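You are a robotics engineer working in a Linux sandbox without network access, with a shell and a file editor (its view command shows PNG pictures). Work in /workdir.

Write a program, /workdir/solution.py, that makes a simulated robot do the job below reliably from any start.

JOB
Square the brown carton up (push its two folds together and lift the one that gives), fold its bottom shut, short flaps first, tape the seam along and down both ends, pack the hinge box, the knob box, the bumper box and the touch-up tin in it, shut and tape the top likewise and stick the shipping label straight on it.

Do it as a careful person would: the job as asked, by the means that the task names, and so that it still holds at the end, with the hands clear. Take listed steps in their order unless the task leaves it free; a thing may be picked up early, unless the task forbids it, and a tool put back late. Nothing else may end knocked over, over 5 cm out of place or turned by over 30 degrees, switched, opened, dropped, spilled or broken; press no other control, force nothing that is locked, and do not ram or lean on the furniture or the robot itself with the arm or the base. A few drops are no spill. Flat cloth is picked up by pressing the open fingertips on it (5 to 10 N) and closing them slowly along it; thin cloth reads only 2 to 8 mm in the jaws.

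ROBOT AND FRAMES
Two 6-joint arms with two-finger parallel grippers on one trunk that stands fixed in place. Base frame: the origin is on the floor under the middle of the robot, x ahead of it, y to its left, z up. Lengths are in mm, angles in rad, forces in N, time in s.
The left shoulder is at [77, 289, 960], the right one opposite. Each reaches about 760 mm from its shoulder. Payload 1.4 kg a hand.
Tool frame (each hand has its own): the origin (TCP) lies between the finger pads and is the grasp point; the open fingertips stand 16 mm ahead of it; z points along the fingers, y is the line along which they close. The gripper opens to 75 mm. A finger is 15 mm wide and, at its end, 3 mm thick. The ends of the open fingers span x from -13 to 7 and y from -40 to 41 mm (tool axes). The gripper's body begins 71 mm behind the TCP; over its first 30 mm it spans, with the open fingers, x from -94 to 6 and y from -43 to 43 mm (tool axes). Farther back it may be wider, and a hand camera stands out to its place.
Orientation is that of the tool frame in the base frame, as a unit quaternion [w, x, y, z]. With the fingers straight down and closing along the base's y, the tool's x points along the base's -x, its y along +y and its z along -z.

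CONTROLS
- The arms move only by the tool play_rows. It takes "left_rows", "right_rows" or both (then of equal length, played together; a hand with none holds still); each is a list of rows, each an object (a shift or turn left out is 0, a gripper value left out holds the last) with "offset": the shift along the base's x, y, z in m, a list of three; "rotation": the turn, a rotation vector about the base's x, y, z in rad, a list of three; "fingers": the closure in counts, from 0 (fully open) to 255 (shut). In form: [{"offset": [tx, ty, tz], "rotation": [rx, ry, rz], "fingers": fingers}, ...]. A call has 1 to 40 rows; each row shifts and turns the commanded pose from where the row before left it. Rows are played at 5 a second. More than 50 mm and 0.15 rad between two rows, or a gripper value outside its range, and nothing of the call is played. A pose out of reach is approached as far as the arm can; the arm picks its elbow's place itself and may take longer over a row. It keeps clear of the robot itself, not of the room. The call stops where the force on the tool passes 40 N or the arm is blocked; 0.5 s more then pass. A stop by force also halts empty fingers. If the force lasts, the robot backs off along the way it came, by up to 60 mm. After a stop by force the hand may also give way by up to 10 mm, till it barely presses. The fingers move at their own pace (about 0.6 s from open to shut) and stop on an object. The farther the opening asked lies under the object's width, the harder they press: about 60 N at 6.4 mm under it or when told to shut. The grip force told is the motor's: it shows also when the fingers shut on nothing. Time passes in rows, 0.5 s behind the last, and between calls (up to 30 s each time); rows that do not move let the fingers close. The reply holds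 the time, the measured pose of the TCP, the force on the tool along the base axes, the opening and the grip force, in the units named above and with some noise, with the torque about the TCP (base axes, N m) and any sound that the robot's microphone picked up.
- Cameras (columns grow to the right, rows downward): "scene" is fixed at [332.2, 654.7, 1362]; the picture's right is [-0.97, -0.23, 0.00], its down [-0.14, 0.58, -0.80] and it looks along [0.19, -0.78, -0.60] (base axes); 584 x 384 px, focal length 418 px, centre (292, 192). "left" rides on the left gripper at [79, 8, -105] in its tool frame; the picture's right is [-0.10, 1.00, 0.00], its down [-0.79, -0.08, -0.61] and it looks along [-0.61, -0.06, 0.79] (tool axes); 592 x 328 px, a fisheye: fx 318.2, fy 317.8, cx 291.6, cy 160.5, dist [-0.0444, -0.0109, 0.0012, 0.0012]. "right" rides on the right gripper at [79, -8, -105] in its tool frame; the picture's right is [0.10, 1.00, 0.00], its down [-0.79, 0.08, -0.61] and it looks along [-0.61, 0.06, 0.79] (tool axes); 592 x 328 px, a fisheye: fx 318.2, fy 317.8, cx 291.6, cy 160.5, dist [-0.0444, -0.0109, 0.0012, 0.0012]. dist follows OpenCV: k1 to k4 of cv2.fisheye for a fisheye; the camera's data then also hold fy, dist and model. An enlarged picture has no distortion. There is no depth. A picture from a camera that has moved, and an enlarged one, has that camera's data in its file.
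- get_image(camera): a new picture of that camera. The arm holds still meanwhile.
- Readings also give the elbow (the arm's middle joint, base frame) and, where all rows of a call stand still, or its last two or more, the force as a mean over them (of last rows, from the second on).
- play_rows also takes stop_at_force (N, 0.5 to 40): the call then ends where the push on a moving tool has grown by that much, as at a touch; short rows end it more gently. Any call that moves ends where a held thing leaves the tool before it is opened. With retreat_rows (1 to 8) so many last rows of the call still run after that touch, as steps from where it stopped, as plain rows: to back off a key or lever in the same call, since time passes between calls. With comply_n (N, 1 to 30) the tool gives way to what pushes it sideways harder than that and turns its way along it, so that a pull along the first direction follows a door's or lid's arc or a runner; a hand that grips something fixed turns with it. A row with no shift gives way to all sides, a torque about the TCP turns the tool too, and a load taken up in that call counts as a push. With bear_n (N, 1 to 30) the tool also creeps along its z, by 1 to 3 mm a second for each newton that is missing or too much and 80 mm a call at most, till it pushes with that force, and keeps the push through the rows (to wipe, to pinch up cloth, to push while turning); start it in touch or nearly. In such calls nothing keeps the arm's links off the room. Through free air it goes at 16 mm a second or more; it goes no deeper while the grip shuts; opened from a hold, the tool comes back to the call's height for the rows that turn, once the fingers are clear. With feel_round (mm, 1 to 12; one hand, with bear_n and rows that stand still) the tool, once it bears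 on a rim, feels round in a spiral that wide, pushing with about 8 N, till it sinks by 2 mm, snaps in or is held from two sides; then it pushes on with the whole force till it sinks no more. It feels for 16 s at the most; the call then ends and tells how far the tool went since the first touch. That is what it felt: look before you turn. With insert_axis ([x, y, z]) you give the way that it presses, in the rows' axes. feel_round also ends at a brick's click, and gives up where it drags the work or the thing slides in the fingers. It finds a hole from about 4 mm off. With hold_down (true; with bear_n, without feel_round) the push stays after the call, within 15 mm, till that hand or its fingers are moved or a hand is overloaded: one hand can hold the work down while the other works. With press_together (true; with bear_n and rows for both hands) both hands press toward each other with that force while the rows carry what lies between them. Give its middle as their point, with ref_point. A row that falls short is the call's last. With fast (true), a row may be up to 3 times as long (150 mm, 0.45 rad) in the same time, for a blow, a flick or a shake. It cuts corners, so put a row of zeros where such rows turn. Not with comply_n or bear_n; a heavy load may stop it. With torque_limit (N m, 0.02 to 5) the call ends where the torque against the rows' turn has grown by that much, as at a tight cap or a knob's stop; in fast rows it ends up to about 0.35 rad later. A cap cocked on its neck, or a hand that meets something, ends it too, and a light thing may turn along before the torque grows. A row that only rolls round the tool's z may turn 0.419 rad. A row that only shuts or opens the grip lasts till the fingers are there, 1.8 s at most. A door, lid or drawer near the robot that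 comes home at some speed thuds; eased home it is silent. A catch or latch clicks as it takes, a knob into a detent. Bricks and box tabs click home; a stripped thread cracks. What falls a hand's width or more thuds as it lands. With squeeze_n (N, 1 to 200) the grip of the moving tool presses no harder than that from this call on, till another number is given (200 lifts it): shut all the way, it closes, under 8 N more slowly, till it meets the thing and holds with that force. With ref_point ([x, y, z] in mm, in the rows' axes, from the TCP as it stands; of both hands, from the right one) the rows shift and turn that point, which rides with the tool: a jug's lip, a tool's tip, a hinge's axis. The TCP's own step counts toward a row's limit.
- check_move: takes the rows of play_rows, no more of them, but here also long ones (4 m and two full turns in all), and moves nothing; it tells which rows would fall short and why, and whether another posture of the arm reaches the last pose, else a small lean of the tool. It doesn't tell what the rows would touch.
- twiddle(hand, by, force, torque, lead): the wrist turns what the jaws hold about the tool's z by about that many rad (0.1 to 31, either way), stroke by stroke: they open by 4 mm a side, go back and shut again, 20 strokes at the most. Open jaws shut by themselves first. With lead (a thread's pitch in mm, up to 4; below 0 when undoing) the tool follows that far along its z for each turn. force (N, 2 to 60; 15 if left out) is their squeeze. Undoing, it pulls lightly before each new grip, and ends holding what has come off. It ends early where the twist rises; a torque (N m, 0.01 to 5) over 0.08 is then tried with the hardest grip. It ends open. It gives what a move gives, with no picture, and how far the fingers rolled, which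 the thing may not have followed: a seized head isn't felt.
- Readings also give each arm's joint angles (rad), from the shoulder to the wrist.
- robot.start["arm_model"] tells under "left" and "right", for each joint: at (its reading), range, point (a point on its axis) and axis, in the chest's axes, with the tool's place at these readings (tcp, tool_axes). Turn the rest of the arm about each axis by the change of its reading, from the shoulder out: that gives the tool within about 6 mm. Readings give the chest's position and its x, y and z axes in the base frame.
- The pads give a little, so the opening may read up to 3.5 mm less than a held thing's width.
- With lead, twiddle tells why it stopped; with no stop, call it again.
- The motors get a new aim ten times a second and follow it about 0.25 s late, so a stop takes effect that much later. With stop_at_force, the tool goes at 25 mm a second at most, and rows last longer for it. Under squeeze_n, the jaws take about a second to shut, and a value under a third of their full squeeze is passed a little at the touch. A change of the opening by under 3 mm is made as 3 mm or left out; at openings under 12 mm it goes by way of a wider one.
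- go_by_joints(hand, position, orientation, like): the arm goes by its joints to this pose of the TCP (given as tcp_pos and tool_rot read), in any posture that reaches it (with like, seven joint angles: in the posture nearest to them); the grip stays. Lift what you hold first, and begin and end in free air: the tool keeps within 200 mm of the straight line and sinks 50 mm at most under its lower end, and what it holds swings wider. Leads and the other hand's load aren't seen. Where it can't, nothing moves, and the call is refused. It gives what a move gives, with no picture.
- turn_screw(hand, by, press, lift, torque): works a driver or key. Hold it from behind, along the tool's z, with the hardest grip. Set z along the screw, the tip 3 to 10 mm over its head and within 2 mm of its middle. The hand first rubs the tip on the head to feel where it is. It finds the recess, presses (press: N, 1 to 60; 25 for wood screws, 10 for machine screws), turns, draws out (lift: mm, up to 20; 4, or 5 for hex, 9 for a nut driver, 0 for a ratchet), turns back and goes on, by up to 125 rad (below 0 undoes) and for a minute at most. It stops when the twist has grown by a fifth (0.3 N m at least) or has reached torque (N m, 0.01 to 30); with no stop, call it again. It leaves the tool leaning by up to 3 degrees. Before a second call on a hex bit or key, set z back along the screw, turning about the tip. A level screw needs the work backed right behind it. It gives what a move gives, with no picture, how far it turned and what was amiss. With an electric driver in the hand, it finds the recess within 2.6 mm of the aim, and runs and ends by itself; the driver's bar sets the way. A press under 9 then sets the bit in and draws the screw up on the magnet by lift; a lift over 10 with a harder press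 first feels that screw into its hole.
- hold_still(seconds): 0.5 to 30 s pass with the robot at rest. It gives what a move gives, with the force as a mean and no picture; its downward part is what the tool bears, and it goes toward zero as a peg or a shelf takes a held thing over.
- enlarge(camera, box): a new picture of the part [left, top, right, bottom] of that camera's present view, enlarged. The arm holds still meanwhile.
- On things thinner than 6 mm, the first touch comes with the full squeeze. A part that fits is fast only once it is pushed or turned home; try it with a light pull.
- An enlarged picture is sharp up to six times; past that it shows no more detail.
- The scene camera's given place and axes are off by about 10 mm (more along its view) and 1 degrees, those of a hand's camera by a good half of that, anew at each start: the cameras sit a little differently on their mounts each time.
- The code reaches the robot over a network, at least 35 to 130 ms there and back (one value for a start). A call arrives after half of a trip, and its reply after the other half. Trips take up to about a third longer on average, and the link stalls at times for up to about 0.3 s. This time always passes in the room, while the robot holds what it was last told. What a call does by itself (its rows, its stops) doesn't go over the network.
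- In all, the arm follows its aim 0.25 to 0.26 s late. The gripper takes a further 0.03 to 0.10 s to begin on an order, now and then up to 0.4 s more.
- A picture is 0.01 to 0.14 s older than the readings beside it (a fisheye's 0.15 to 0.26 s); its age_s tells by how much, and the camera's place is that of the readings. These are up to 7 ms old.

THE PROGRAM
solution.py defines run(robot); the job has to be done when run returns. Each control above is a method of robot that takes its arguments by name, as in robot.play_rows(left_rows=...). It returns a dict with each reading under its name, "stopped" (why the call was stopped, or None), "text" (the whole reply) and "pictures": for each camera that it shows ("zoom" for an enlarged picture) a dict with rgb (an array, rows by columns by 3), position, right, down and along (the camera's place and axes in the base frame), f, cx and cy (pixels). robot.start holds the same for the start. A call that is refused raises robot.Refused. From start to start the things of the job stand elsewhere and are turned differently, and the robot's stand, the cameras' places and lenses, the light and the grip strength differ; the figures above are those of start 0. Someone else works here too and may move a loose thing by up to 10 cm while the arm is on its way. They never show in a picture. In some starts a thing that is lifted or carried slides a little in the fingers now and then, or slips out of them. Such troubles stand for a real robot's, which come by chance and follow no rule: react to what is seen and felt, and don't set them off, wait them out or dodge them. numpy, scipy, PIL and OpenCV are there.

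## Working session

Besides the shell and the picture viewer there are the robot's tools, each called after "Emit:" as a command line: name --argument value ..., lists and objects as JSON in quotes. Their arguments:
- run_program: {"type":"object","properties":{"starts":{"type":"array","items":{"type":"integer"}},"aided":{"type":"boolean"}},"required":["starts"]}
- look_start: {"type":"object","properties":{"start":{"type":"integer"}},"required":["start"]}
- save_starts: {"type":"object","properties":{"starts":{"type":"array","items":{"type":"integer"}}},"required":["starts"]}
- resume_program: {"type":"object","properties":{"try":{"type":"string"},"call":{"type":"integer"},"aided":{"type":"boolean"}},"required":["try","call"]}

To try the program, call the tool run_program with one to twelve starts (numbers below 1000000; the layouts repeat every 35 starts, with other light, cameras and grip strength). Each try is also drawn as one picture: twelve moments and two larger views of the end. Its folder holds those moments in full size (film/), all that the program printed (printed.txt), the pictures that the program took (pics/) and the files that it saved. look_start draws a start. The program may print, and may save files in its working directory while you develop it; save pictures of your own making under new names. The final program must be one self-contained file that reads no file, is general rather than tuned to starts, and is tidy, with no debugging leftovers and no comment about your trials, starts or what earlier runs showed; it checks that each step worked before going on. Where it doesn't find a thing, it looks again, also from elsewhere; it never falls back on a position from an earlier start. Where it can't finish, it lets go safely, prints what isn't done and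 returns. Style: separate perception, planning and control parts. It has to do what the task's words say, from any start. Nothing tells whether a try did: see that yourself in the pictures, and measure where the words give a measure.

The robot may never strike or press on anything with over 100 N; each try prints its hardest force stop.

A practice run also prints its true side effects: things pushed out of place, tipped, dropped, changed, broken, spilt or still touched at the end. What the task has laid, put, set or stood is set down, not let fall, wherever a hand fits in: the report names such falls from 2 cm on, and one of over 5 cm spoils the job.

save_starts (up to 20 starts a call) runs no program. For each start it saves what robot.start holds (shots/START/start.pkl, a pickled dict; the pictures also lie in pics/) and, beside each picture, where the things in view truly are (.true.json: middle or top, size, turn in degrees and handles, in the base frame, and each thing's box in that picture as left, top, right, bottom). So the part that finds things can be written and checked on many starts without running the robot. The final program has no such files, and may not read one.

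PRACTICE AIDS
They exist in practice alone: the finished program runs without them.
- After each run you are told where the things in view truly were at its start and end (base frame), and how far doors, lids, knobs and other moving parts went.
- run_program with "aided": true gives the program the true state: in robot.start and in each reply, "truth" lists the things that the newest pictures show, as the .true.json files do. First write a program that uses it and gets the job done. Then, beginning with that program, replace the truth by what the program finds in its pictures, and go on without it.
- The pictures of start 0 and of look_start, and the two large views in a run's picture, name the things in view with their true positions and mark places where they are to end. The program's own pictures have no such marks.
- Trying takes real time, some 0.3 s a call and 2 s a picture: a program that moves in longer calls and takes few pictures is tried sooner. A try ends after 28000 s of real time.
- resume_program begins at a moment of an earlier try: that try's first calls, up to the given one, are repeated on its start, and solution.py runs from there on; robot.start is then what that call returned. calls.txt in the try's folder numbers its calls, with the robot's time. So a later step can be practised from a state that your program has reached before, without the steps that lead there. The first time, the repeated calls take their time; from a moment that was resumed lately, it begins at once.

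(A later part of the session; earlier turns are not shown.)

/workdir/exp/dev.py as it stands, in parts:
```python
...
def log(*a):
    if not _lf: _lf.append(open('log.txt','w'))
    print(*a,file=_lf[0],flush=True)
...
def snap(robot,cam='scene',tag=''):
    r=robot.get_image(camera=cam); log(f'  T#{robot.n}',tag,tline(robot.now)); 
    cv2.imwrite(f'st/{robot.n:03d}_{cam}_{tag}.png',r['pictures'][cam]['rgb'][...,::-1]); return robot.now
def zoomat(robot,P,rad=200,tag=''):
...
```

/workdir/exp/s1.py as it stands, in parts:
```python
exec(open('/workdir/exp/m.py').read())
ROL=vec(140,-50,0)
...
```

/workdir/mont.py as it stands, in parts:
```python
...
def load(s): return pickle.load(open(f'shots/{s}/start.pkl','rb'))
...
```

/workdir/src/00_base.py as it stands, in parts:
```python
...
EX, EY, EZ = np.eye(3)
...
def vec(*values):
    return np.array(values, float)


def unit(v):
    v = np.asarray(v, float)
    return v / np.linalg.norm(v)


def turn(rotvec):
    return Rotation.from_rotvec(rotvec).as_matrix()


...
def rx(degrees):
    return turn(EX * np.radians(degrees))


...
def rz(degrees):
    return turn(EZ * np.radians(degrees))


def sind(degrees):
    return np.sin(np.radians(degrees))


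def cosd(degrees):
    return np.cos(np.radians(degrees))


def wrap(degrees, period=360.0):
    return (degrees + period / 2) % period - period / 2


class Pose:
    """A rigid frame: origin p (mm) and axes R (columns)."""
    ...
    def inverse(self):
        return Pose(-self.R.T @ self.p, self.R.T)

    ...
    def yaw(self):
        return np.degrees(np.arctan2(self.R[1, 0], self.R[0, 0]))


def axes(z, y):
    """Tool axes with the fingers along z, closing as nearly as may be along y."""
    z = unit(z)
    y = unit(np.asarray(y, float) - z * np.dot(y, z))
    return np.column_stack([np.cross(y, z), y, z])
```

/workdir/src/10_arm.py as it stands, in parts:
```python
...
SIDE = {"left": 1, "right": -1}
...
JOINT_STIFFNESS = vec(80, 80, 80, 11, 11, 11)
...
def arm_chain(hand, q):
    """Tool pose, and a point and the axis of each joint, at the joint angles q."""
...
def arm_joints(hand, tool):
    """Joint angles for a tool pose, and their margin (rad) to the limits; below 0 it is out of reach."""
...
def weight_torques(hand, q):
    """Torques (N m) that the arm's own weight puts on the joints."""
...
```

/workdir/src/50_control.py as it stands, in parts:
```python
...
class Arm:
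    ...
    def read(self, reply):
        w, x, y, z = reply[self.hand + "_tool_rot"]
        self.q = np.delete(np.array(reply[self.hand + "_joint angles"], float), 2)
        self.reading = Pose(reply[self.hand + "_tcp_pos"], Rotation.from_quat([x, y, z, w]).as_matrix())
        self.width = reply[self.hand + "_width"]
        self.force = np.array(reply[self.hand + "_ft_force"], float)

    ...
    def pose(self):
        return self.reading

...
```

View /workdir/v/a.png

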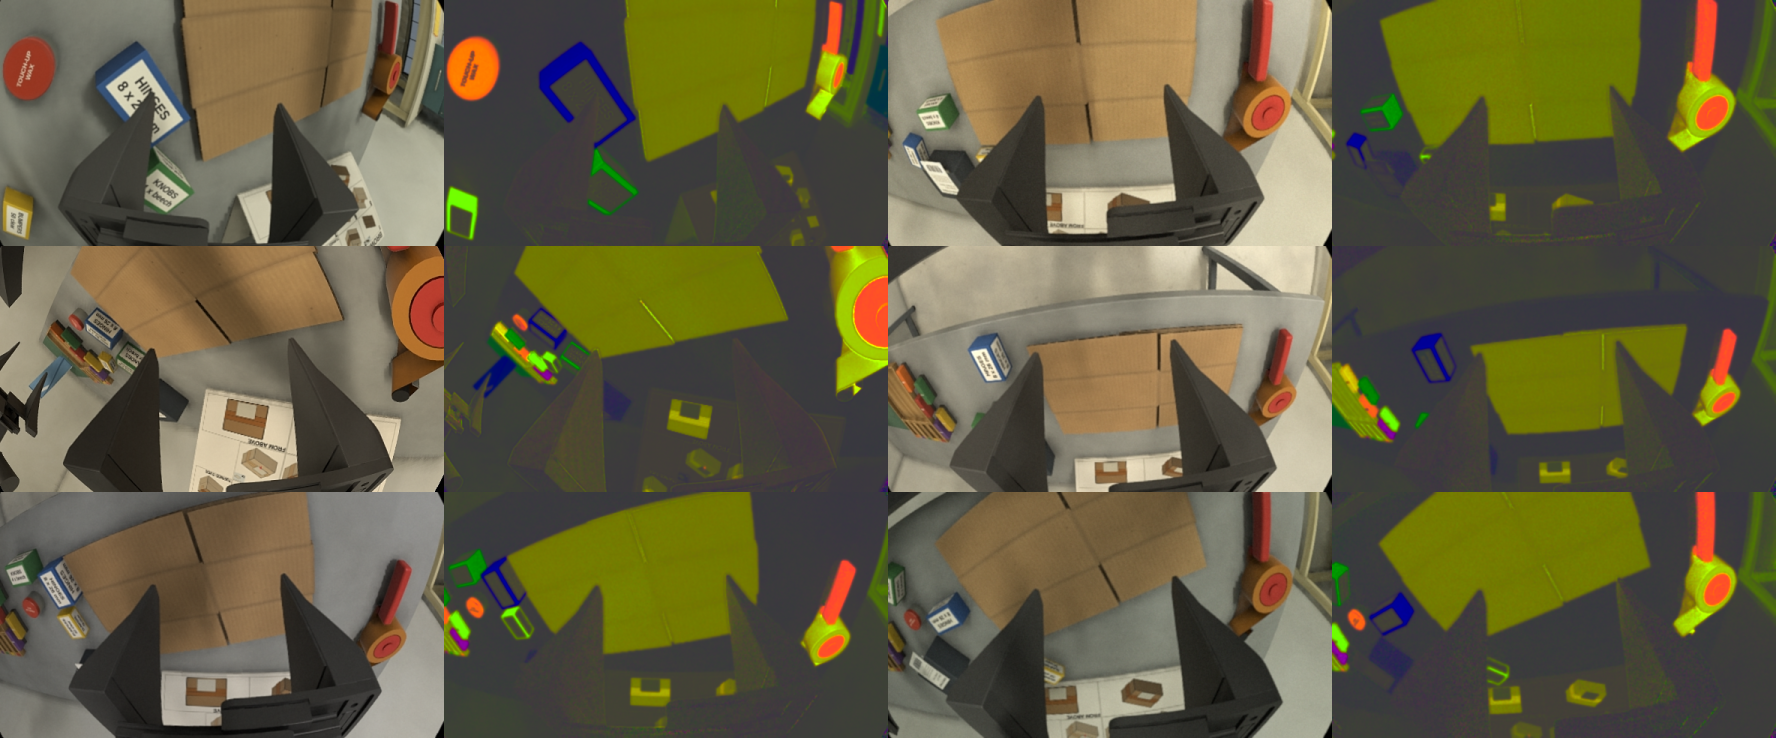

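```bash
cd /workdir && cat > src/20_things.py <<'E'
# ----------------------------------------------------------------------------
# Models of the things
# ----------------------------------------------------------------------------

TABLE = 740.0
LENGTH, WIDTH, WALL, FLAP, CARD = 240.0, 170.0, 101.4, 86.0, 3.7
SLOT = 3.5
FLAT = 2.1
GOODS = {"hinge box": ("blue", (85, 52, 45)), "knob box": ("green", (75, 52, 50)),
         "bumper box": ("yellow", (70, 45, 28)), "touch-up tin": ("orange", (54, 54, 36))}


def block(pose, size):
    """A box as a solid: its middle, followed by the half edges that span it."""
    return np.vstack([pose.p, (pose.R * np.asarray(size) / 2).T])


def drum(pose, radius, height):
    """A cylinder about the pose's z as a solid."""
    angles = np.arange(10) * np.pi / 10
    edges = radius * np.pi / 20 * np.column_stack([np.cos(angles), np.sin(angles), 0 * angles])
    return np.vstack([pose.p, np.vstack([edges, EZ * height / 2]) @ pose.R.T])


def carton_panels(pose, corner=90.0, bottom=(0, 0, 0, 0), top=(0, 0, 0, 0)):
    """Pose and size of the four walls, then the bottom and the top flaps; long and short ones alternate.

    The carton's x runs along its long walls and its z from bottom to top; corner is the angle at the two folds.
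    """
    short = vec(cosd(corner), sind(corner), 0)
    walls, flaps = [], {-1: [], 1: []}
    for index, (middle, along) in enumerate(((-short * WIDTH / 2, EX), (EX * LENGTH / 2, short),
                                             (short * WIDTH / 2, -EX), (-EX * LENGTH / 2, -short))):
        span, height = (WIDTH, WALL - 2 * CARD) if index % 2 else (LENGTH, WALL)
        inward = vec(-along[1], along[0], 0)
        middle = middle - inward * CARD / 2
        walls.append((pose @ Pose(middle, np.column_stack([along, inward, EZ])), (span, CARD, height)))
        for end, angle in ((-1, bottom[index]), (1, top[index])):
            up = cosd(angle) * EZ + end * sind(angle) * inward
            normal = cosd(angle) * inward - end * sind(angle) * EZ
            flap = Pose(middle + end * (EZ * height + up * FLAP) / 2, np.column_stack([along, normal, up]))
            flaps[end].append((pose @ flap, (span - 2 * SLOT, CARD, FLAP)))
    return walls + flaps[-1] + flaps[1]


def lying_carton(x, y, yaw, corner):
    """Pose of a carton that lies on a long wall with that wall's middle at x, y and its own x at a yaw."""
    R = rz(yaw) @ rx(90)
    return Pose(vec(x, y, TABLE + CARD) + R @ vec(cosd(corner), sind(corner), 0) * WIDTH / 2, R)


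E
cat > src/30_see.py <<'E'
# ----------------------------------------------------------------------------
# Perception: pictures, colours and outlines
# ----------------------------------------------------------------------------

# Tints are log(red / green) and log(green / blue), taken against the table's grey.
TINTS = {"card": (0.22, 0.31), "red": (1.0, 0.05), "tape": (0.45, 0.8), "orange": (0.9, 0.35),
         "blue": (-0.5, -0.5), "green": (-0.45, 0.4), "yellow": (0.25, 1.0)}


class View:
    """One picture, with the camera's lens and its place as read."""

    def __init__(self, picture, camera, q=None):
        self.camera, self.q, self.rgb = camera, q, picture["rgb"]
        self.read_pose = Pose(picture["position"], Rotation.from_matrix(
            np.column_stack([picture["right"], picture["down"], picture["along"]])).as_matrix())
        self.pose = self.read_pose
        self.focal = vec(picture["f"], picture.get("fy", picture["f"]))
        self.centre = vec(picture["cx"], picture["cy"])
        self.angles = np.linspace(0, 1.3, 400)
        if "dist" in picture:
            self.radii = self.angles * np.polyval([*picture["dist"][::-1], 1], self.angles ** 2)
        else:
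            self.radii = np.tan(self.angles)
        self.colour = cv2.GaussianBlur(self.rgb.astype(np.float32), (0, 0), 0.7) + 4
        self.tint = -np.diff(np.log(self.colour), axis=2)
        sample = self.tint[::3, ::3][(self.colour[::3, ::3].min(2) > 60) & (self.colour[::3, ::3].max(2) < 250)]
        grey = sample[np.linalg.norm(sample - (0.02, 0.08), axis=1) < 0.19]
        self.tint -= np.median(grey, axis=0) if len(grey) > 50 else (0.02, 0.1)

    def project(self, points):
        local = self.pose.inverse()(np.atleast_2d(points))
        off = np.hypot(local[:, 0], local[:, 1]) + 1e-9
        radius = np.interp(np.arctan2(off, local[:, 2]), self.angles, self.radii)
        return self.centre + self.focal * local[:, :2] * (radius / off)[:, None]

    def rays(self, pixels):
        """Unit directions of pixels, in the camera's axes."""
        plane = (np.atleast_2d(pixels) - self.centre) / self.focal
        radius = np.hypot(*plane.T) + 1e-9
        angle = np.interp(radius, self.radii, self.angles)
        return np.column_stack([plane * (np.sin(angle) / radius)[:, None], np.cos(angle)])


def ray_gaps(origin, directions, solids):
    """By how much (mm) each ray passes outside the nearest solid; below 0 it goes through one."""
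    gaps = np.full(len(directions), np.inf)
    for solid in solids:
        edges = solid[1:]
        lever = np.abs(directions @ np.cross(solid[0] - origin, edges).T)
        bulk = np.abs(directions @ np.cross(edges[:, None], edges).reshape(-1, 3).T).reshape(-1, len(edges), len(edges))
        scale = np.sqrt(np.maximum((edges ** 2).sum(1) - (directions @ edges.T) ** 2, 1e-9))
        gaps = np.minimum(gaps, ((lever - bulk.sum(2)) / scale).max(1))
    return gaps


E
cat exp/m.py
cat > exp/c1.py <<'E'
exec(open('/workdir/exp/m.py').read())
import pickle,json,glob
# tint statistics of things from truth
S={}
for s in range(0,40,2):
    d=pickle.load(open(f'/workdir/shots/{s}/start.pkl','rb'))
    for c in ('left','right'):
        v=View(d['pictures'][c],c)
        for t in json.load(open(glob.glob(f'/workdir/shots/{s}/pics/*{c}.true.json')[0]))['things']:
            if 'box' in t and (t['name'] in GOODS or 'gun' in t['name']):
                l,tp,r,b=np.maximum(t['box'],0); x=v.tint[tp:b,l:r].reshape(-1,2); x=x[np.linalg.norm(x,axis=1)>0.12]
                S.setdefault(t['name'],[]).append(x)
out=[]
for n,x in S.items():
    x=np.vstack(x); h=np.histogram2d(x[:,1],x[:,0],bins=160,range=[[-1.2,2],[-1.6,1.6]])[0]
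    im=cv2.resize((255*np.log1p(h)/np.log1p(h.max())).astype(np.uint8),None,fx=2,fy=2); 
    for k in np.arange(-1,1.6,.5): im[int((k+1.2)*100),::4]=128; im[::4,int((k+1.6)*100)]=128
    im[120,:]=100; im[:,160]=100
    cv2.putText(im,n,(2,12),0,.5,255); out.append(im)
cv2.imwrite('/workdir/v/a.png',np.hstack(out))
E
python3 exp/c1.py
```

```text
import glob
for f in sorted(glob.glob('/workdir/src/[0-8]*.py')): exec(open(f).read())
np.set_printoptions(linewidth=200,suppress=True,precision=2)
```

View /workdir/v/a.png

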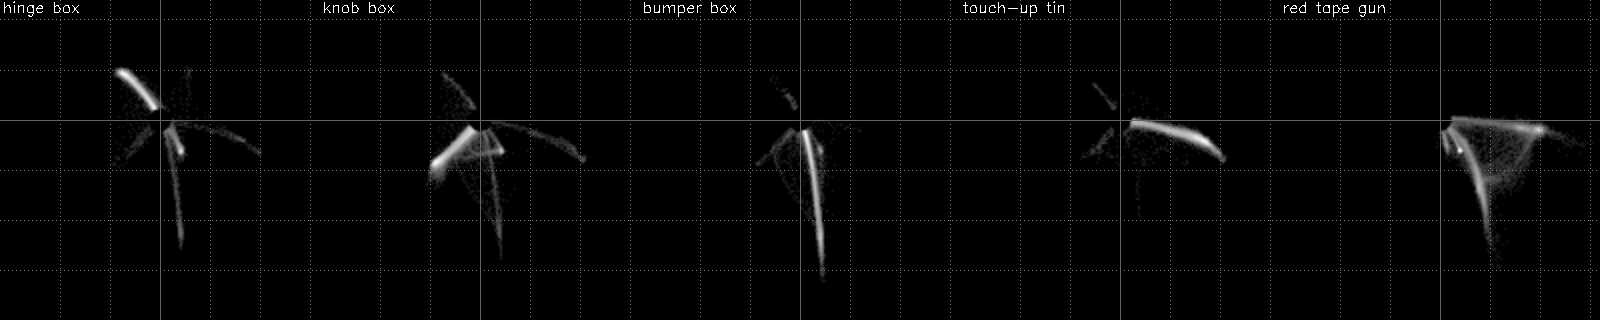

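```bash
cd /workdir && python3 - <<'E'
s=open('src/30_see.py').read()
a=s.index('# Tints are'); b=s.index('class View')
s=s[:a]+'''# A tint is log(red / green) and log(green / blue), taken against the table's grey.
# A colour is a sector of tints: its hue, the spread of hue (degrees), and its least and greatest depth.
COLOURS = {"card": (56, 17, 0.19, 0.62), "tape": (58, 14, 0.58, 9), "red": (10, 20, 0.45, 9),
           "blue": (-130, 28, 0.25, 9), "green": (136, 28, 0.25, 9), "yellow": (81, 8, 0.5, 9)}


'''+s[b:]
s=s.replace('''if len(grey) > 50 else (0.02, 0.1)
''','''if len(grey) > 50 else (0.02, 0.1)
        self.depth, self.hue = cv2.cartToPolar(self.tint[..., 0], self.tint[..., 1], angleInDegrees=True)
''')
s=s.replace('''

def ray_gaps''','''
    def mask(self, colour):
        hue, spread, least, most = COLOURS[colour]
        return (np.abs(wrap(self.hue - hue)) < spread) & (self.depth > least) & (self.depth < most)

    def outline(self, mask, spacing=4):
        """Pixels on a mask's border where it stands against plain, light ground."""
        soft = cv2.GaussianBlur(mask.astype(np.float32), (0, 0), 1.5)
        contours, _ = cv2.findContours((soft > 0.5).astype(np.uint8), cv2.RETR_LIST, cv2.CHAIN_APPROX_NONE)
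        points = np.vstack([c[::spacing, 0] for c in contours if len(c) > 25] + [np.zeros((0, 2))])
        outward = np.column_stack([sampled(soft, points - step) - sampled(soft, points + step) for step in np.eye(2)])
        outward /= np.linalg.norm(outward, axis=1, keepdims=True) + 1e-9
        depths = np.array([sampled(self.depth, points + k * outward) for k in range(-2, 5)])
        share = np.clip((depths[:6] - depths[6]) / np.maximum(depths[0] - depths[6], 0.01), 0, 1)
        light = np.minimum(*[sampled(self.colour[..., 1], points + k * outward) for k in (3, 5)])
        plain = (depths[6] < 0.13) & (depths[0] > 0.27) & (light > 78)
        return (points + (share.sum(0) - 2.5)[:, None] * outward)[plain]


def sampled(image, pixels):
    """An image's values at pixels (column, row); not a number beyond its border."""
    return ndimage.map_coordinates(image, np.asarray(pixels).T[::-1], order=1, cval=np.nan)


def ray_gaps''')
open('src/30_see.py','w').write(s)
E
cat > exp/c2.py <<'E'
exec(open('/workdir/exp/m.py').read())
import pickle,sys
run,hand=sys.argv[1:3]
L=pickle.load(open(f'/workdir/runs/{run}/log.pkl','rb'))
T={t['name']:t for t in L[-1]['truth'][0]}
c=T['brown carton']; C=lying_carton(*c['centre'][:2],c['yaw'],FLAT)
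solids=[block(*p) for p in carton_panels(C,FLAT)]
g=T['red tape gun']; G=Pose(g['centre'],rz(g['yaw']))
V=[]
for e in L[1:]:
    if 'pics' not in e: continue
    v=View(e['pics'][hand],hand); w,x,y,z=e['r2'][hand+'_tool_rot']
    v.q=np.delete(e['r2'][hand+'_joint angles'],2); v.qc=arm_joints(hand,Pose(*e['cmd'][hand]))[0]
    m=v.mask('card'); n,lab,st,_=cv2.connectedComponentsWithStats(cv2.morphologyEx(m.astype(np.uint8),cv2.MORPH_OPEN,np.ones((5,5))))
    yy,xx=np.mgrid[0:328:4,0:592:4]; px=np.column_stack([xx.ravel(),yy.ravel()]); ins=ray_gaps(v.pose.p,v.rays(px)@v.pose.R.T,solids)<0
    l=lab[px[:,1],px[:,0]]; keep=[k for k in range(1,n) if (l==k).sum()>20 and ins[l==k].mean()>0.4]
    v.px=v.outline(np.isin(lab,keep),8); v.r=v.rays(v.px); v.mount=arm_chain(hand,v.q)[0].inverse()@v.read_pose
    if len(v.px)>15: V.append(v)
def pose(v,dq,m): return arm_chain(hand,v.q+dq)[0]@v.mount@Pose(m[:3]*1000,turn(m[3:6]))
def res(v,P): return ray_gaps(P.p,v.r@P.R.T,solids)
def fit(model,sig,name):
    x=np.zeros(len(sig))
    for fs in (10,2,1):
        f=lambda x: np.concatenate([res(v,pose(v,model(v,x[6:]),x[:6])) for v in V]+[x/sig])
        x=least_squares(f,x,loss='cauchy',f_scale=fs,x_scale=sig,max_nfev=12).x
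    r=f(x)[:-len(x)]; print(name,len(V),'median',np.median(abs(r)).round(2),'p90',np.percentile(abs(r),90).round(2)); print((x*1000).reshape(-1,6).round(1)); return x
M=[.003]*3+[.01]*3
if __name__=='__main__':
    fit(lambda v,x:x[:6],vec(*M,*[.04]*6),'offset')
    for v in V: v.G=weight_torques(hand,v.q)
    fit(lambda v,x:x[:6]+x[6:12]*v.G,vec(*M,*[.04]*6,*[.02]*6),'flex')
    mod=lambda v,x:x[:6]+x[6:12]*v.G+x[12:18]*np.tanh(v.G/.05)+x[18:24]*np.sign(v.qc-v.q)+x[24:30]*(v.q-V[0].q)
    x=fit(mod,vec(*M,*[.04]*6,*[.02]*24),'all')
    out=[]
    for v in V[:9]:
        im=v.rgb[...,::-1].copy(); r=res(v,pose(v,mod(v,x[6:]),x[:6]))
        for p,e in zip(v.px,r): cv2.circle(im,tuple(int(k) for k in p),int(min(8,1+abs(e)*1.5)),(0,0,255) if e>0 else (255,0,0),1)
        out.append(im)
    cv2.imwrite('/workdir/v/a.png',np.vstack([np.hstack(out[i:i+3]) for i in (0,3,6)]))
E
export OMP_NUM_THREADS=1; time (python3 exp/c2.py 011_start9 right > /tmp/r.txt & python3 exp/c2.py 011_start9 left; wait; cat /tmp/r.txt)
```

```text
Traceback (most recent call last):
  File "/workdir/exp/c2.py", line 8, in <module>
    g=T['red tape gun']; G=Pose(g['centre'],rz(g['yaw']))
      ~^^^^^^^^^^^^^^^^
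KeyError: 'red tape gun'
Traceback (most recent call last):
  File "/workdir/exp/c2.py", line 8, in <module>
    g=T['red tape gun']; G=Pose(g['centre'],rz(g['yaw']))
      ~^^^^^^^^^^^^^^^^
KeyError: 'red tape gun'

real	0m0.642s
user	0m0.852s
sys	0m0.224s
```

```bash
cd /workdir && sed -i "s/^T=.*/T={t['name']:t for e in L[1:] for tt in e.get('truth',[]) for t in tt}/" exp/c2.py; export OMP_NUM_THREADS=1; time (python3 exp/c2.py 011_start9 right > /tmp/r.txt & python3 exp/c2.py 011_start9 left; wait; cat /tmp/r.txt)
```

```text
offset 24 median 0.91 p90 3.36
[[  0.4  -1.4  15.1  -2.1   0.  -24. ]
 [-17.7  15.6 -14.   32.7 -31.9 -43. ]]
flex 24 median 0.74 p90 2.69
[[ -0.2  -3.2  13.1  -6.7  -7.3  -3.2]
 [-10.8  51.7 -50.   50.7 -25.1 -15.2]
 [  0.   -1.8   0.5  -0.3  -5.1 -57.7]]
all 24 median 0.59 p90 2.09
[[  -0.2   -4.2   14.9   -7.3   -7.6   -7.7]
 [  -9.1 -141.8   28.6   47.6  -14.3  -19.3]
 [  -0.    17.2  -13.8    5.5  -41.9    0.5]
 [   0.    -2.7    5.     1.7    4.9   -1.3]
 [  -0.3   -1.3    0.3   -1.    -0.7    0.6]
 [  -8.5 -146.8    1.3    0.8  -13.9   -1.1]]
offset 26 median 1.5 p90 5.11
[[ -5.4   2.8   3.4   1.9   7.2   4.7]
 [-17.3  34.9 -34.9  60.7  -4.4 -69.1]]
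flex 26 median 1.08 p90 3.91
[[ -2.5  -1.   -0.9 -10.2   3.1  12.9]
 [-12.8  67.5 -62.6  65.6   7.8 -71.8]
 [  0.   -1.4  -0.4  15.1 -15.1 158.8]]
all 26 median 0.71 p90 3.4
[[  -1.5   -1.5   -3.3  -14.9    9.     5.3]
 [  -1.    13.6  -71.    95.5   15.8  -53.7]
 [  -0.    11.6    0.2  -16.5  -25.8    1.5]
 [  -0.     3.1   -4.5    1.4    0.2    5.2]
 [  -3.5   -3.9   -1.6   -2.2   -1.1   -1.3]
 [   4.3 -100.1    5.4  -17.9   -4.2    6.3]]
real	0m58.735s
user	1m39.047s
sys	0m0.678s
```

View /workdir/v/a.png

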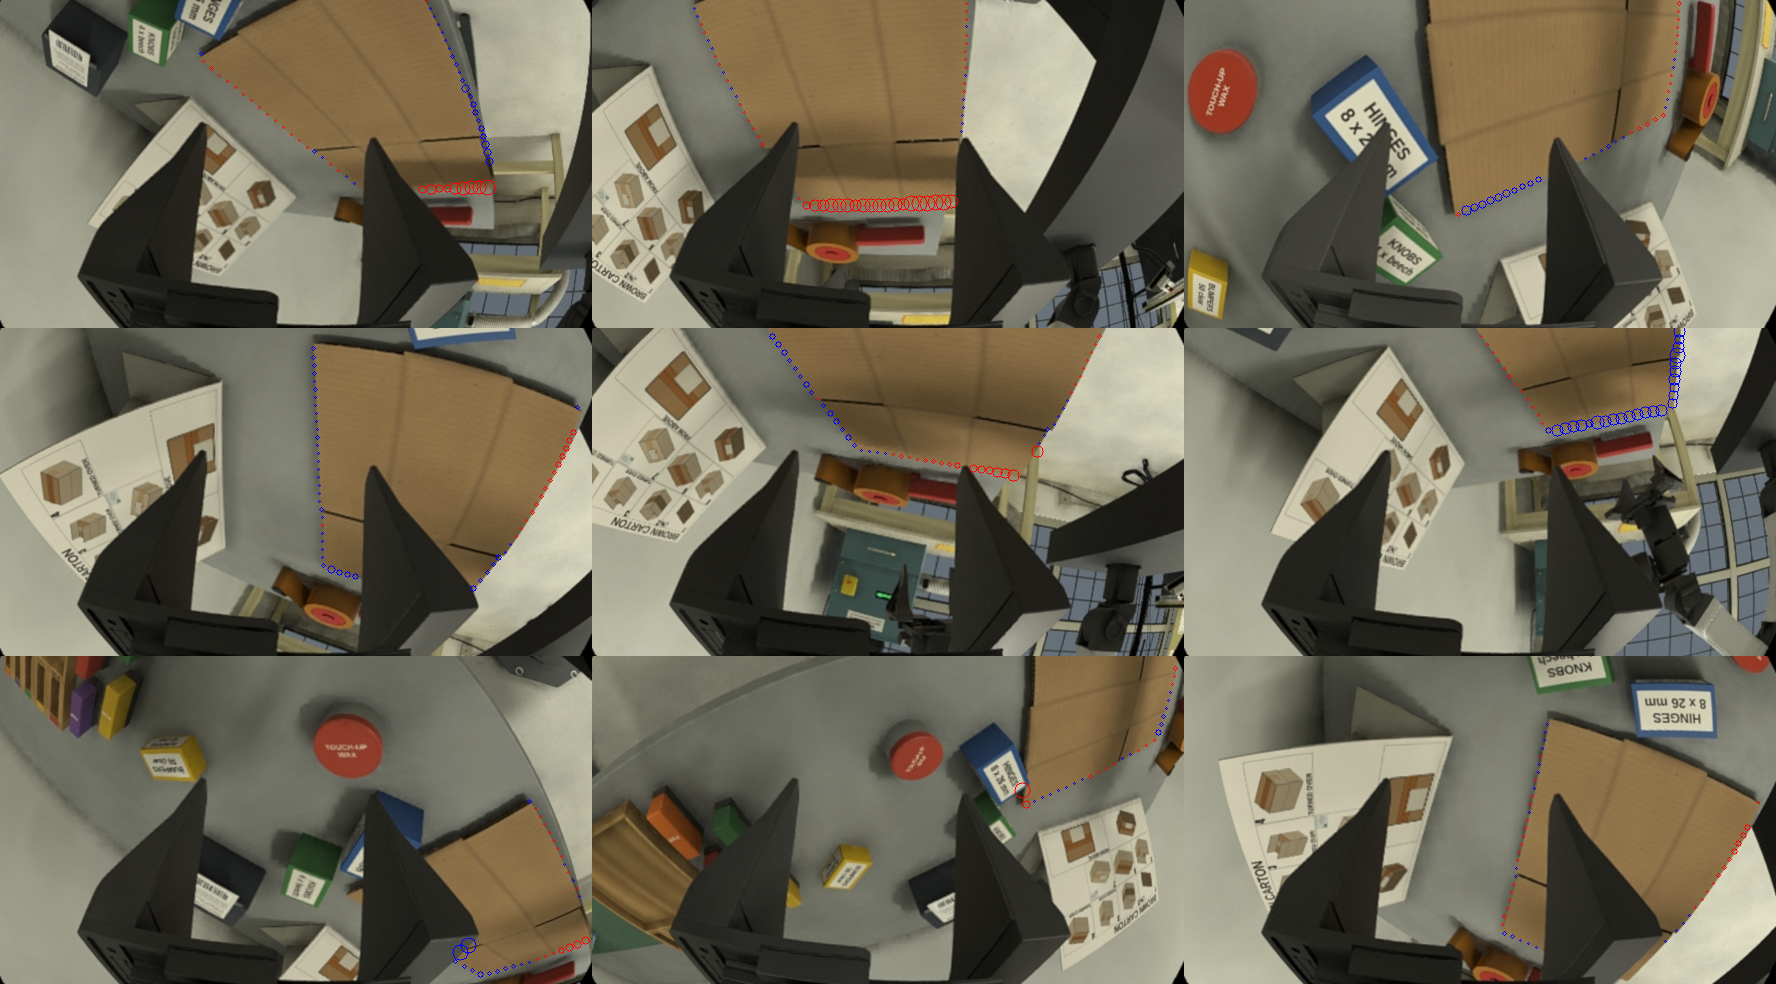

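```bash
cd /workdir && cat > exp/c3.py <<'E'
exec(open('/workdir/exp/m.py').read())
import pickle,sys
run=sys.argv[1]
L=pickle.load(open(f'/workdir/runs/{run}/log.pkl','rb'))
T={t['name']:t for e in L[1:] for tt in e.get('truth',[]) for t in tt}
c=T['brown carton']; C=lying_carton(*c['centre'][:2],c['yaw'],FLAT)
solids=[block(*p) for p in carton_panels(C,FLAT)]
V=[]; sift=cv2.SIFT_create(1500,contrastThreshold=0.015,enable_precise_upscale=True)
for hand in SIDE:
  fm=np.percentile([e['pics'][hand]['rgb'][...,1] for e in L[1:] if 'pics' in e],80,axis=0)<100; fm=cv2.dilate(fm.astype(np.uint8),np.ones((11,11)))
  for e in L[1:]:
    if 'pics' not in e: continue
    v=View(e['pics'][hand],hand)
    v.q=np.delete(e['r2'][hand+'_joint angles'],2); v.qc=arm_joints(hand,Pose(*e['cmd'][hand]))[0]
    v.ft=np.r_[e['r2'][hand+'_mean force'],e['r2'][hand+'_moment']]
    m=v.mask('card'); n,lab,st,_=cv2.connectedComponentsWithStats(cv2.morphologyEx(m.astype(np.uint8),cv2.MORPH_OPEN,np.ones((5,5))))
    yy,xx=np.mgrid[0:328:4,0:592:4]; px=np.column_stack([xx.ravel(),yy.ravel()]); ins=ray_gaps(v.pose.p,v.rays(px)@v.pose.R.T,solids)<0
    l=lab[px[:,1],px[:,0]]; keep=[k for k in range(1,n) if (l==k).sum()>20 and ins[l==k].mean()>0.4]
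    v.px=v.outline(np.isin(lab,keep),8); v.px=v.px[sampled(fm.astype(float),v.px)<.5]; v.mount=arm_chain(hand,v.q)[0].inverse()@v.read_pose
    kp,v.des=sift.detectAndCompute(cv2.cvtColor(v.rgb,cv2.COLOR_RGB2GRAY),1-fm); v.kp=np.array([k.pt for k in kp]); v.f0=v.focal.copy(); v.c0=v.centre.copy()
    if len(kp)>20: V.append(v)
N=len(V); x=np.zeros(N*6+2*15)
def par(v,i,x):
    h=N*6+15*(v.camera=='right'); g=x[h:h+15]
    v.focal=v.f0*(1+g[12]); v.centre=v.c0+300*g[13:15]
    return arm_chain(v.camera,v.q+x[6*i:6*i+6]+g[:6])[0]@v.mount@Pose(g[6:9]*1000,turn(g[9:12]))
bf=cv2.BFMatcher(); M=[]
for i in range(N):
    for j in range(i):
        ms=[(i,a.queryIdx,j,a.trainIdx) for a,b in bf.knnMatch(V[i].des,V[j].des,k=2) if a.distance<0.65*b.distance]
        if len(ms)>=5: M+=[ms[k] for k in np.random.permutation(len(ms))[:25]]
M=np.array(M); off=np.cumsum([0]+[len(v.kp) for v in V]); A=off[M[:,0]]+M[:,1]; B=off[M[:,2]]+M[:,3]; print(N,len(M))
own=np.concatenate([[i]*len(v.px) for i,v in enumerate(V)]).astype(int)
def geo(x):
    P=[];R=[];E=[]
    for i,v in enumerate(V):
        p=par(v,i,x); P.append(p.p); R.append(v.rays(v.kp)@p.R.T)
        d=v.rays(v.px)@p.R.T; E.append(ray_gaps(p.p,d,solids)*np.clip(-d[:,2],.1,1)/(p.p[2]-745)*318)
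    return np.array(P),np.vstack(R),np.concatenate(E)
def epi(g1,g2):
    b=g1[0][M[:,0]]-g2[0][M[:,2]]; a1=g1[1][A]; a2=g2[1][B]
    n1=np.cross(b,a1); n2=np.cross(b,a2); return 318*(n1*a2).sum(1)/np.sqrt((n1**2).sum(1)+(n2**2).sum(1))
for it,(sc,sv) in enumerate([(15,.001)]*4+[(5,.003)]*4+[(2,.007)]*4+[(.8,.01)]*8):
    sig=np.r_[[sv]*(6*N),([.05]*6+[.003]*3+[.01]*3+[.01]*3)*2]
    g=geo(x); r=np.r_[epi(g,g),g[2]]; J=np.zeros((len(r),len(x))); m=len(M)
    for k in range(6):
        y=x.copy(); y[k:6*N:6]+=1e-5; h=geo(y)
        J[np.arange(m),6*M[:,0]+k]=(epi(h,g)-r[:m])/1e-5; J[np.arange(m),6*M[:,2]+k]=(epi(g,h)-r[:m])/1e-5; J[m+np.arange(len(own)),6*own+k]=(h[2]-g[2])/1e-5
    for k in range(6*N,len(x)):
        y=x.copy(); y[k]+=1e-5; h=geo(y); J[:,k]=(np.r_[epi(h,h),h[2]]-r)/1e-5
    w=1/(1+(r/sc)**2)**2/max(sc,.8)**2
    Hs=J.T@(J*w[:,None])+np.diag(sig**-2.); x-=np.linalg.solve(Hs,J.T@(w*r)+x/sig**2)
print('epi',np.percentile(abs(r[:m]),[50,75]),'edge',np.percentile(abs(r[m:]),[50,75,90])); print(x[6*N:].reshape(2,-1)*1000)
pickle.dump(dict(x=x,H=Hs,sig=sig,V=[(v.camera,v.q,v.qc,v.ft) for v in V]),open(f'/tmp/{run}.pkl','wb'))
for h in SIDE: print(h,np.std([x[6*i:6*i+6] for i,v in enumerate(V) if v.camera==h],axis=0)*1000)
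E
export OMP_NUM_THREADS=1; time (python3 exp/c3.py 011_start34 > /tmp/r.txt & python3 exp/c3.py 011_start9; wait; cat /tmp/r.txt)
```

```text
60 27893
epi [ 0.44 25.27] edge [0.18 0.33 0.57]
[[ -6.     3.76  -4.14  29.7  -22.56 -13.54   2.82  -2.77  13.05 -10.05  -3.57  -7.6    3.87   3.69   2.7 ]
 [ -4.09  21.4  -26.02  53.45   9.15 -57.45   0.62  -0.24   3.75  -8.     8.23   1.41   3.75   3.14   1.74]]
left [4.01 3.44 5.91 5.67 5.76 5.89]
right [10.22  4.18 12.46  9.15  4.99  9.35]
60 36506
epi [0.32 8.84] edge [0.15 0.25 0.4 ]
[[ 6.48  0.46  1.04  5.03 17.82 45.12 -3.09  3.69  0.65  6.92  7.79  9.28  2.79  4.9   0.01]
 [ 5.56 -4.47  3.85 -6.59 19.27  0.83 -0.22  3.86 -4.53  4.36 -0.54  0.01  1.24  1.29 -0.32]]
left [4.18 4.06 3.28 3.5  5.26 4.09]
right [3.4  2.21 2.59 3.25 4.01 2.64]
real	1m36.119s
user	2m50.720s
sys	0m7.010s
```

```bash
cd /workdir && cat > exp/c4.py <<'E'
exec(open('/workdir/exp/m.py').read())
import pickle,sys
def jac(h,q):
    t,P,A=arm_chain(h,q); return np.vstack([np.cross(A,t.p-P).T/1000,A.T]),t,P,A
def feats(h,q,qc,ft):
    G=weight_torques(h,q); J,t,P,A=jac(h,q); Ji=np.linalg.inv(J); D=np.diag
    tau=G-JOINT_STIFFNESS*(qc-q)
    rot=lambda a,p: Ji@np.r_[np.cross(a,t.p-p)/1000,a]; tr=lambda a: Ji@np.r_[a,0,0,0]
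    F=dict(flex=D(G)*vec(.003,.003,.003,.01,.01,.01),signG=D(np.tanh(G/.03))*.005,dirn=D(np.sign(qc-q))*.005,signT=D(np.tanh(tau/.03))*.005,tau=D(tau)*vec(.003,.003,.003,.01,.01,.01),
      ecc=np.hstack([D(np.sin(q)),D(np.cos(q))])*.01,ecc2=np.hstack([D(np.sin(2*q)),D(np.cos(2*q))])*.005,gain=D(q-vec(0,.5,1.5,.5,1.57,0))*.01,
      base=np.array([rot(e,P[0]) for e in np.eye(3)]+[tr(e)*.3 for e in np.eye(3)]).T*.01)
    links=[unit(P[1]-P[0]),unit(P[2]-P[1]),unit(P[3]-P[2]),unit(P[4]-P[3]),t.R[:,2]]
    F['len']=np.array([tr(e) for e in links]).T*.002
    F['tilt']=np.array([rot(e,P[j+1]) for j in range(4) for e in (links[j],np.cross(links[j],A[j+1]))]+[rot(np.cross(A[4],A[5]),P[5])]).T*.005
    return F
Ds=[pickle.load(open(f'/tmp/{r}.pkl','rb')) for r in sys.argv[1:]]
for d in Ds: d['F']=[feats(*v) for v in d['V']]
def ev(d,names,sv):
    N=len(d['V']); Hd=d['H']-np.diag(d['sig']**-2.); b=d['H']@d['x']; cols=[np.diag(np.r_[[sv]*(6*N),d['sig'][6*N:]])]
    for n in names:
        for h in SIDE: cols.append(np.vstack([F[n]*(v[0]==h) for F,v in zip(d['F'],d['V'])]+[np.zeros((30,d['F'][0][n].shape[1]))]))
    B=np.hstack(cols); K=B.T@Hd@B+np.eye(B.shape[1]); z=np.linalg.solve(K,B.T@b)
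    return .5*z@B.T@b-.5*np.linalg.slogdet(K)[1],z[6*N+30:],z[:6*N].reshape(-1,6)*sv,(z[6*N:6*N+30]*d['sig'][6*N:]).reshape(2,-1)
def best(d,names): return max((ev(d,names,s)[0],s) for s in (.0005,.001,.002,.003,.005))
cur=[]
for k in range(4):
    b0=[best(d,cur)[0] for d in Ds]; R={n:[best(d,cur+[n]) for d in Ds] for n in Ds[0]['F'][0] if n not in cur}
    print(cur,{n:[(round(a-b),s) for (a,s),b in zip(r,b0)] for n,r in R.items()}); cur.append(max(R,key=lambda n:sum(a for a,s in R[n])))
for d in Ds:
    e=ev(d,cur,best(d,cur)[1]); i=0; print(e[3]*1000)
    for n in cur: k=d['F'][0][n].shape[1]; print(n,e[1][i:i+2*k].reshape(2,-1)); i+=2*k
E
python3 exp/c4.py 011_start9 011_start34
```

```text
[] {'flex': [(10, 0.005), (3, 0.003)], 'signG': [(9, 0.005), (-5, 0.003)], 'dirn': [(5, 0.005), (13, 0.002)], 'signT': [(11, 0.005), (16, 0.002)], 'tau': [(3, 0.005), (28, 0.002)], 'ecc': [(56, 0.005), (5, 0.002)], 'ecc2': [(60, 0.005), (3, 0.002)], 'gain': [(55, 0.005), (6, 0.002)], 'base': [(345, 0.002), (50, 0.002)], 'len': [(140, 0.005), (7, 0.003)], 'tilt': [(29, 0.005), (3, 0.002)]}
['base'] {'flex': [(32, 0.002), (26, 0.002)], 'signG': [(10, 0.002), (3, 0.002)], 'dirn': [(28, 0.002), (36, 0.001)], 'signT': [(48, 0.002), (54, 0.001)], 'tau': [(132, 0.001), (115, 0.001)], 'ecc': [(24, 0.002), (16, 0.002)], 'ecc2': [(22, 0.002), (13, 0.002)], 'gain': [(27, 0.002), (19, 0.002)], 'len': [(4, 0.002), (12, 0.002)], 'tilt': [(3, 0.002), (1, 0.002)]}
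['base', 'tau'] {'flex': [(5, 0.001), (-10, 0.001)], 'signG': [(-2, 0.001), (-8, 0.001)], 'dirn': [(-12, 0.001), (-13, 0.001)], 'signT': [(-4, 0.001), (-1, 0.001)], 'ecc': [(-11, 0.001), (-20, 0.001)], 'ecc2': [(-16, 0.001), (-25, 0.001)], 'gain': [(-7, 0.001), (-15, 0.001)], 'len': [(-5, 0.001), (-4, 0.001)], 'tilt': [(-12, 0.001), (-11, 0.001)]}
['base', 'tau', 'flex'] {'signG': [(-7, 0.001), (-8, 0.001)], 'dirn': [(-21, 0.001), (-10, 0.001)], 'signT': [(-5, 0.001), (-1, 0.001)], 'ecc': [(-19, 0.001), (-13, 0.001)], 'ecc2': [(-23, 0.001), (-19, 0.001)], 'gain': [(-14, 0.001), (-9, 0.001)], 'len': [(-6, 0.001), (-3, 0.001)], 'tilt': [(-15, 0.001), (-12, 0.001)]}
[[-12.65  11.41  -2.56  30.7  -20.57 -18.54   1.13  -3.96  11.87 -12.98  -7.25  -7.43   1.51   3.66   2.2 ]
 [  3.92  14.53  -9.42  46.03   0.47 -47.89   2.09  -1.55  -1.37  -6.82   3.51  -1.93   1.53   1.62   0.71]]
base [[ 0.18 -2.34  0.05  2.24 -1.06 -0.43]
 [-0.14 -2.2   0.02  4.5  -0.13 -0.7 ]]
tau [[1.1  0.35 0.09 0.22 0.3  0.04]
 [0.89 0.23 0.03 0.26 0.47 0.62]]
flex [[ 0.   -0.11  0.23  0.5   0.69 -0.54]
 [ 0.   -0.07  0.67  0.22  0.71  0.3 ]]
signT [[ 0.04  0.02 -0.    0.23  0.4   0.21]
 [ 0.26  0.03  0.05  0.21  0.15  0.05]]
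[[  7.37  13.02 -17.99   6.36  22.34  46.31  -3.44   2.84  -0.     6.41   7.58  10.49   3.55   5.4   -1.73]
 [  4.84   6.86  -6.91  -7.34  15.78   0.42  -0.53   4.2   -4.93   4.97  -1.13   0.33   1.83   1.3   -1.73]]
base [[-0.22 -2.19 -0.03  0.26 -0.08 -0.75]
 [ 0.1  -1.66  0.02 -0.34  0.21 -0.65]]
tau [[0.74 0.31 0.3  0.57 0.62 0.78]
 [0.65 0.16 0.08 0.26 0.47 0.7 ]]
flex [[ 0.   -0.07  0.67 -0.18  0.05 -0.25]
 [ 0.    0.08  0.22  0.16  0.27  0.11]]
signT [[ 0.32  0.03 -0.04  0.17  0.19 -0.07]
 [ 0.36  0.01 -0.01  0.41  0.19  0.04]]
```

```bash
cd /workdir && cat > exp/c5.py <<'E'
exec(open('/workdir/exp/m.py').read())
import pickle
out=[]
for run in ('011_start9','011_start34'):
  L=pickle.load(open(f'/workdir/runs/{run}/log.pkl','rb'))
  for h in SIDE:
    ims=np.array([e['pics'][h]['rgb'] for e in L[1:] if 'pics' in e]); im=np.percentile(ims,70,axis=0).astype(np.uint8)
    v=View(L[2]['pics'][h],h); v.pose=arm_chain(h,np.delete(L[2]['r2'][h+'_joint angles'],2))[0].inverse()@v.pose
    if run[-1]=='9': print(h,v.pose.p,v.pose.R.T)
    big=cv2.resize(im[100:200,160:440,::-1],None,fx=3,fy=3,interpolation=cv2.INTER_CUBIC)
    for P in [(x,y,16) for x in (6,0,-9) for y in (-39,39)]:
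        u=(v.project(P)[0]-(160,100)+.5)*3; cv2.circle(big,(int(u[0]),int(u[1])),2,(0,0,255),-1)
    out.append(big)
cv2.imwrite('/workdir/v/a.png',np.vstack([np.hstack(out[:2]),np.hstack(out[2:])]))
for h in SIDE:
  R=[]
  for s in range(40):
    d=pickle.load(open(f'/workdir/shots/{s}/start.pkl','rb')); v=View(d['pictures'][h],h); v.pose=arm_chain(h,np.delete(d[h+'_joint angles'],2))[0].inverse()@v.pose
    dark=cv2.morphologyEx(((v.colour.max(2)<85)&(v.depth<.2)).astype(np.uint8),cv2.MORPH_OPEN,np.ones((3,3))); n,lab=cv2.connectedComponents(dark); tips=[]
    for y in (-39,39):
        u=v.project((0,y,16))[0].astype(int); sub=lab[u[1]-40:u[1]+50,u[0]-30:u[0]+30]; k=np.bincount(sub[-1][sub[-1]>0]).argmax() if sub[-1].any() else -1
        yy,xx=np.nonzero(sub==k)
        if len(yy) and yy.min()>0: tips.append((xx[yy<yy.min()+4].mean()+u[0]-30,yy.min()-.5+u[1]-40))
    if len(tips)==2:
        r=v.rays(tips)@v.pose.R.T; r/=np.hypot(r[:,0],r[:,2])[:,None]; t=78/(r[1,1]-r[0,1]); R.append(np.r_[v.pose.p+t*r.mean(0),v.pose.p,v.focal[0]])
  R=np.array(R); print(h,len(R),np.median(R,0),np.percentile(R,84,axis=0)/2-np.percentile(R,16,axis=0)/2)
E
python3 exp/c5.py
```

```text
left [  79.08    8.64 -105.3 ] [[-0.1   1.   -0.  ]
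 [-0.79 -0.08 -0.61]
 [-0.61 -0.06  0.79]]
right [  79.82   -7.28 -105.85] [[ 0.1   1.    0.  ]
 [-0.79  0.08 -0.61]
 [-0.61  0.06  0.79]]
left 39 [   8.65   -0.34   11.93   79.05    7.84 -104.94  318.2 ] [4.36 3.02 4.89 0.76 0.76 0.23 0.  ]
right 22 [   7.45   -0.81   16.72   78.75   -7.74 -105.26  318.2 ] [5.33 3.   6.31 1.12 1.25 0.23 0.  ]
```

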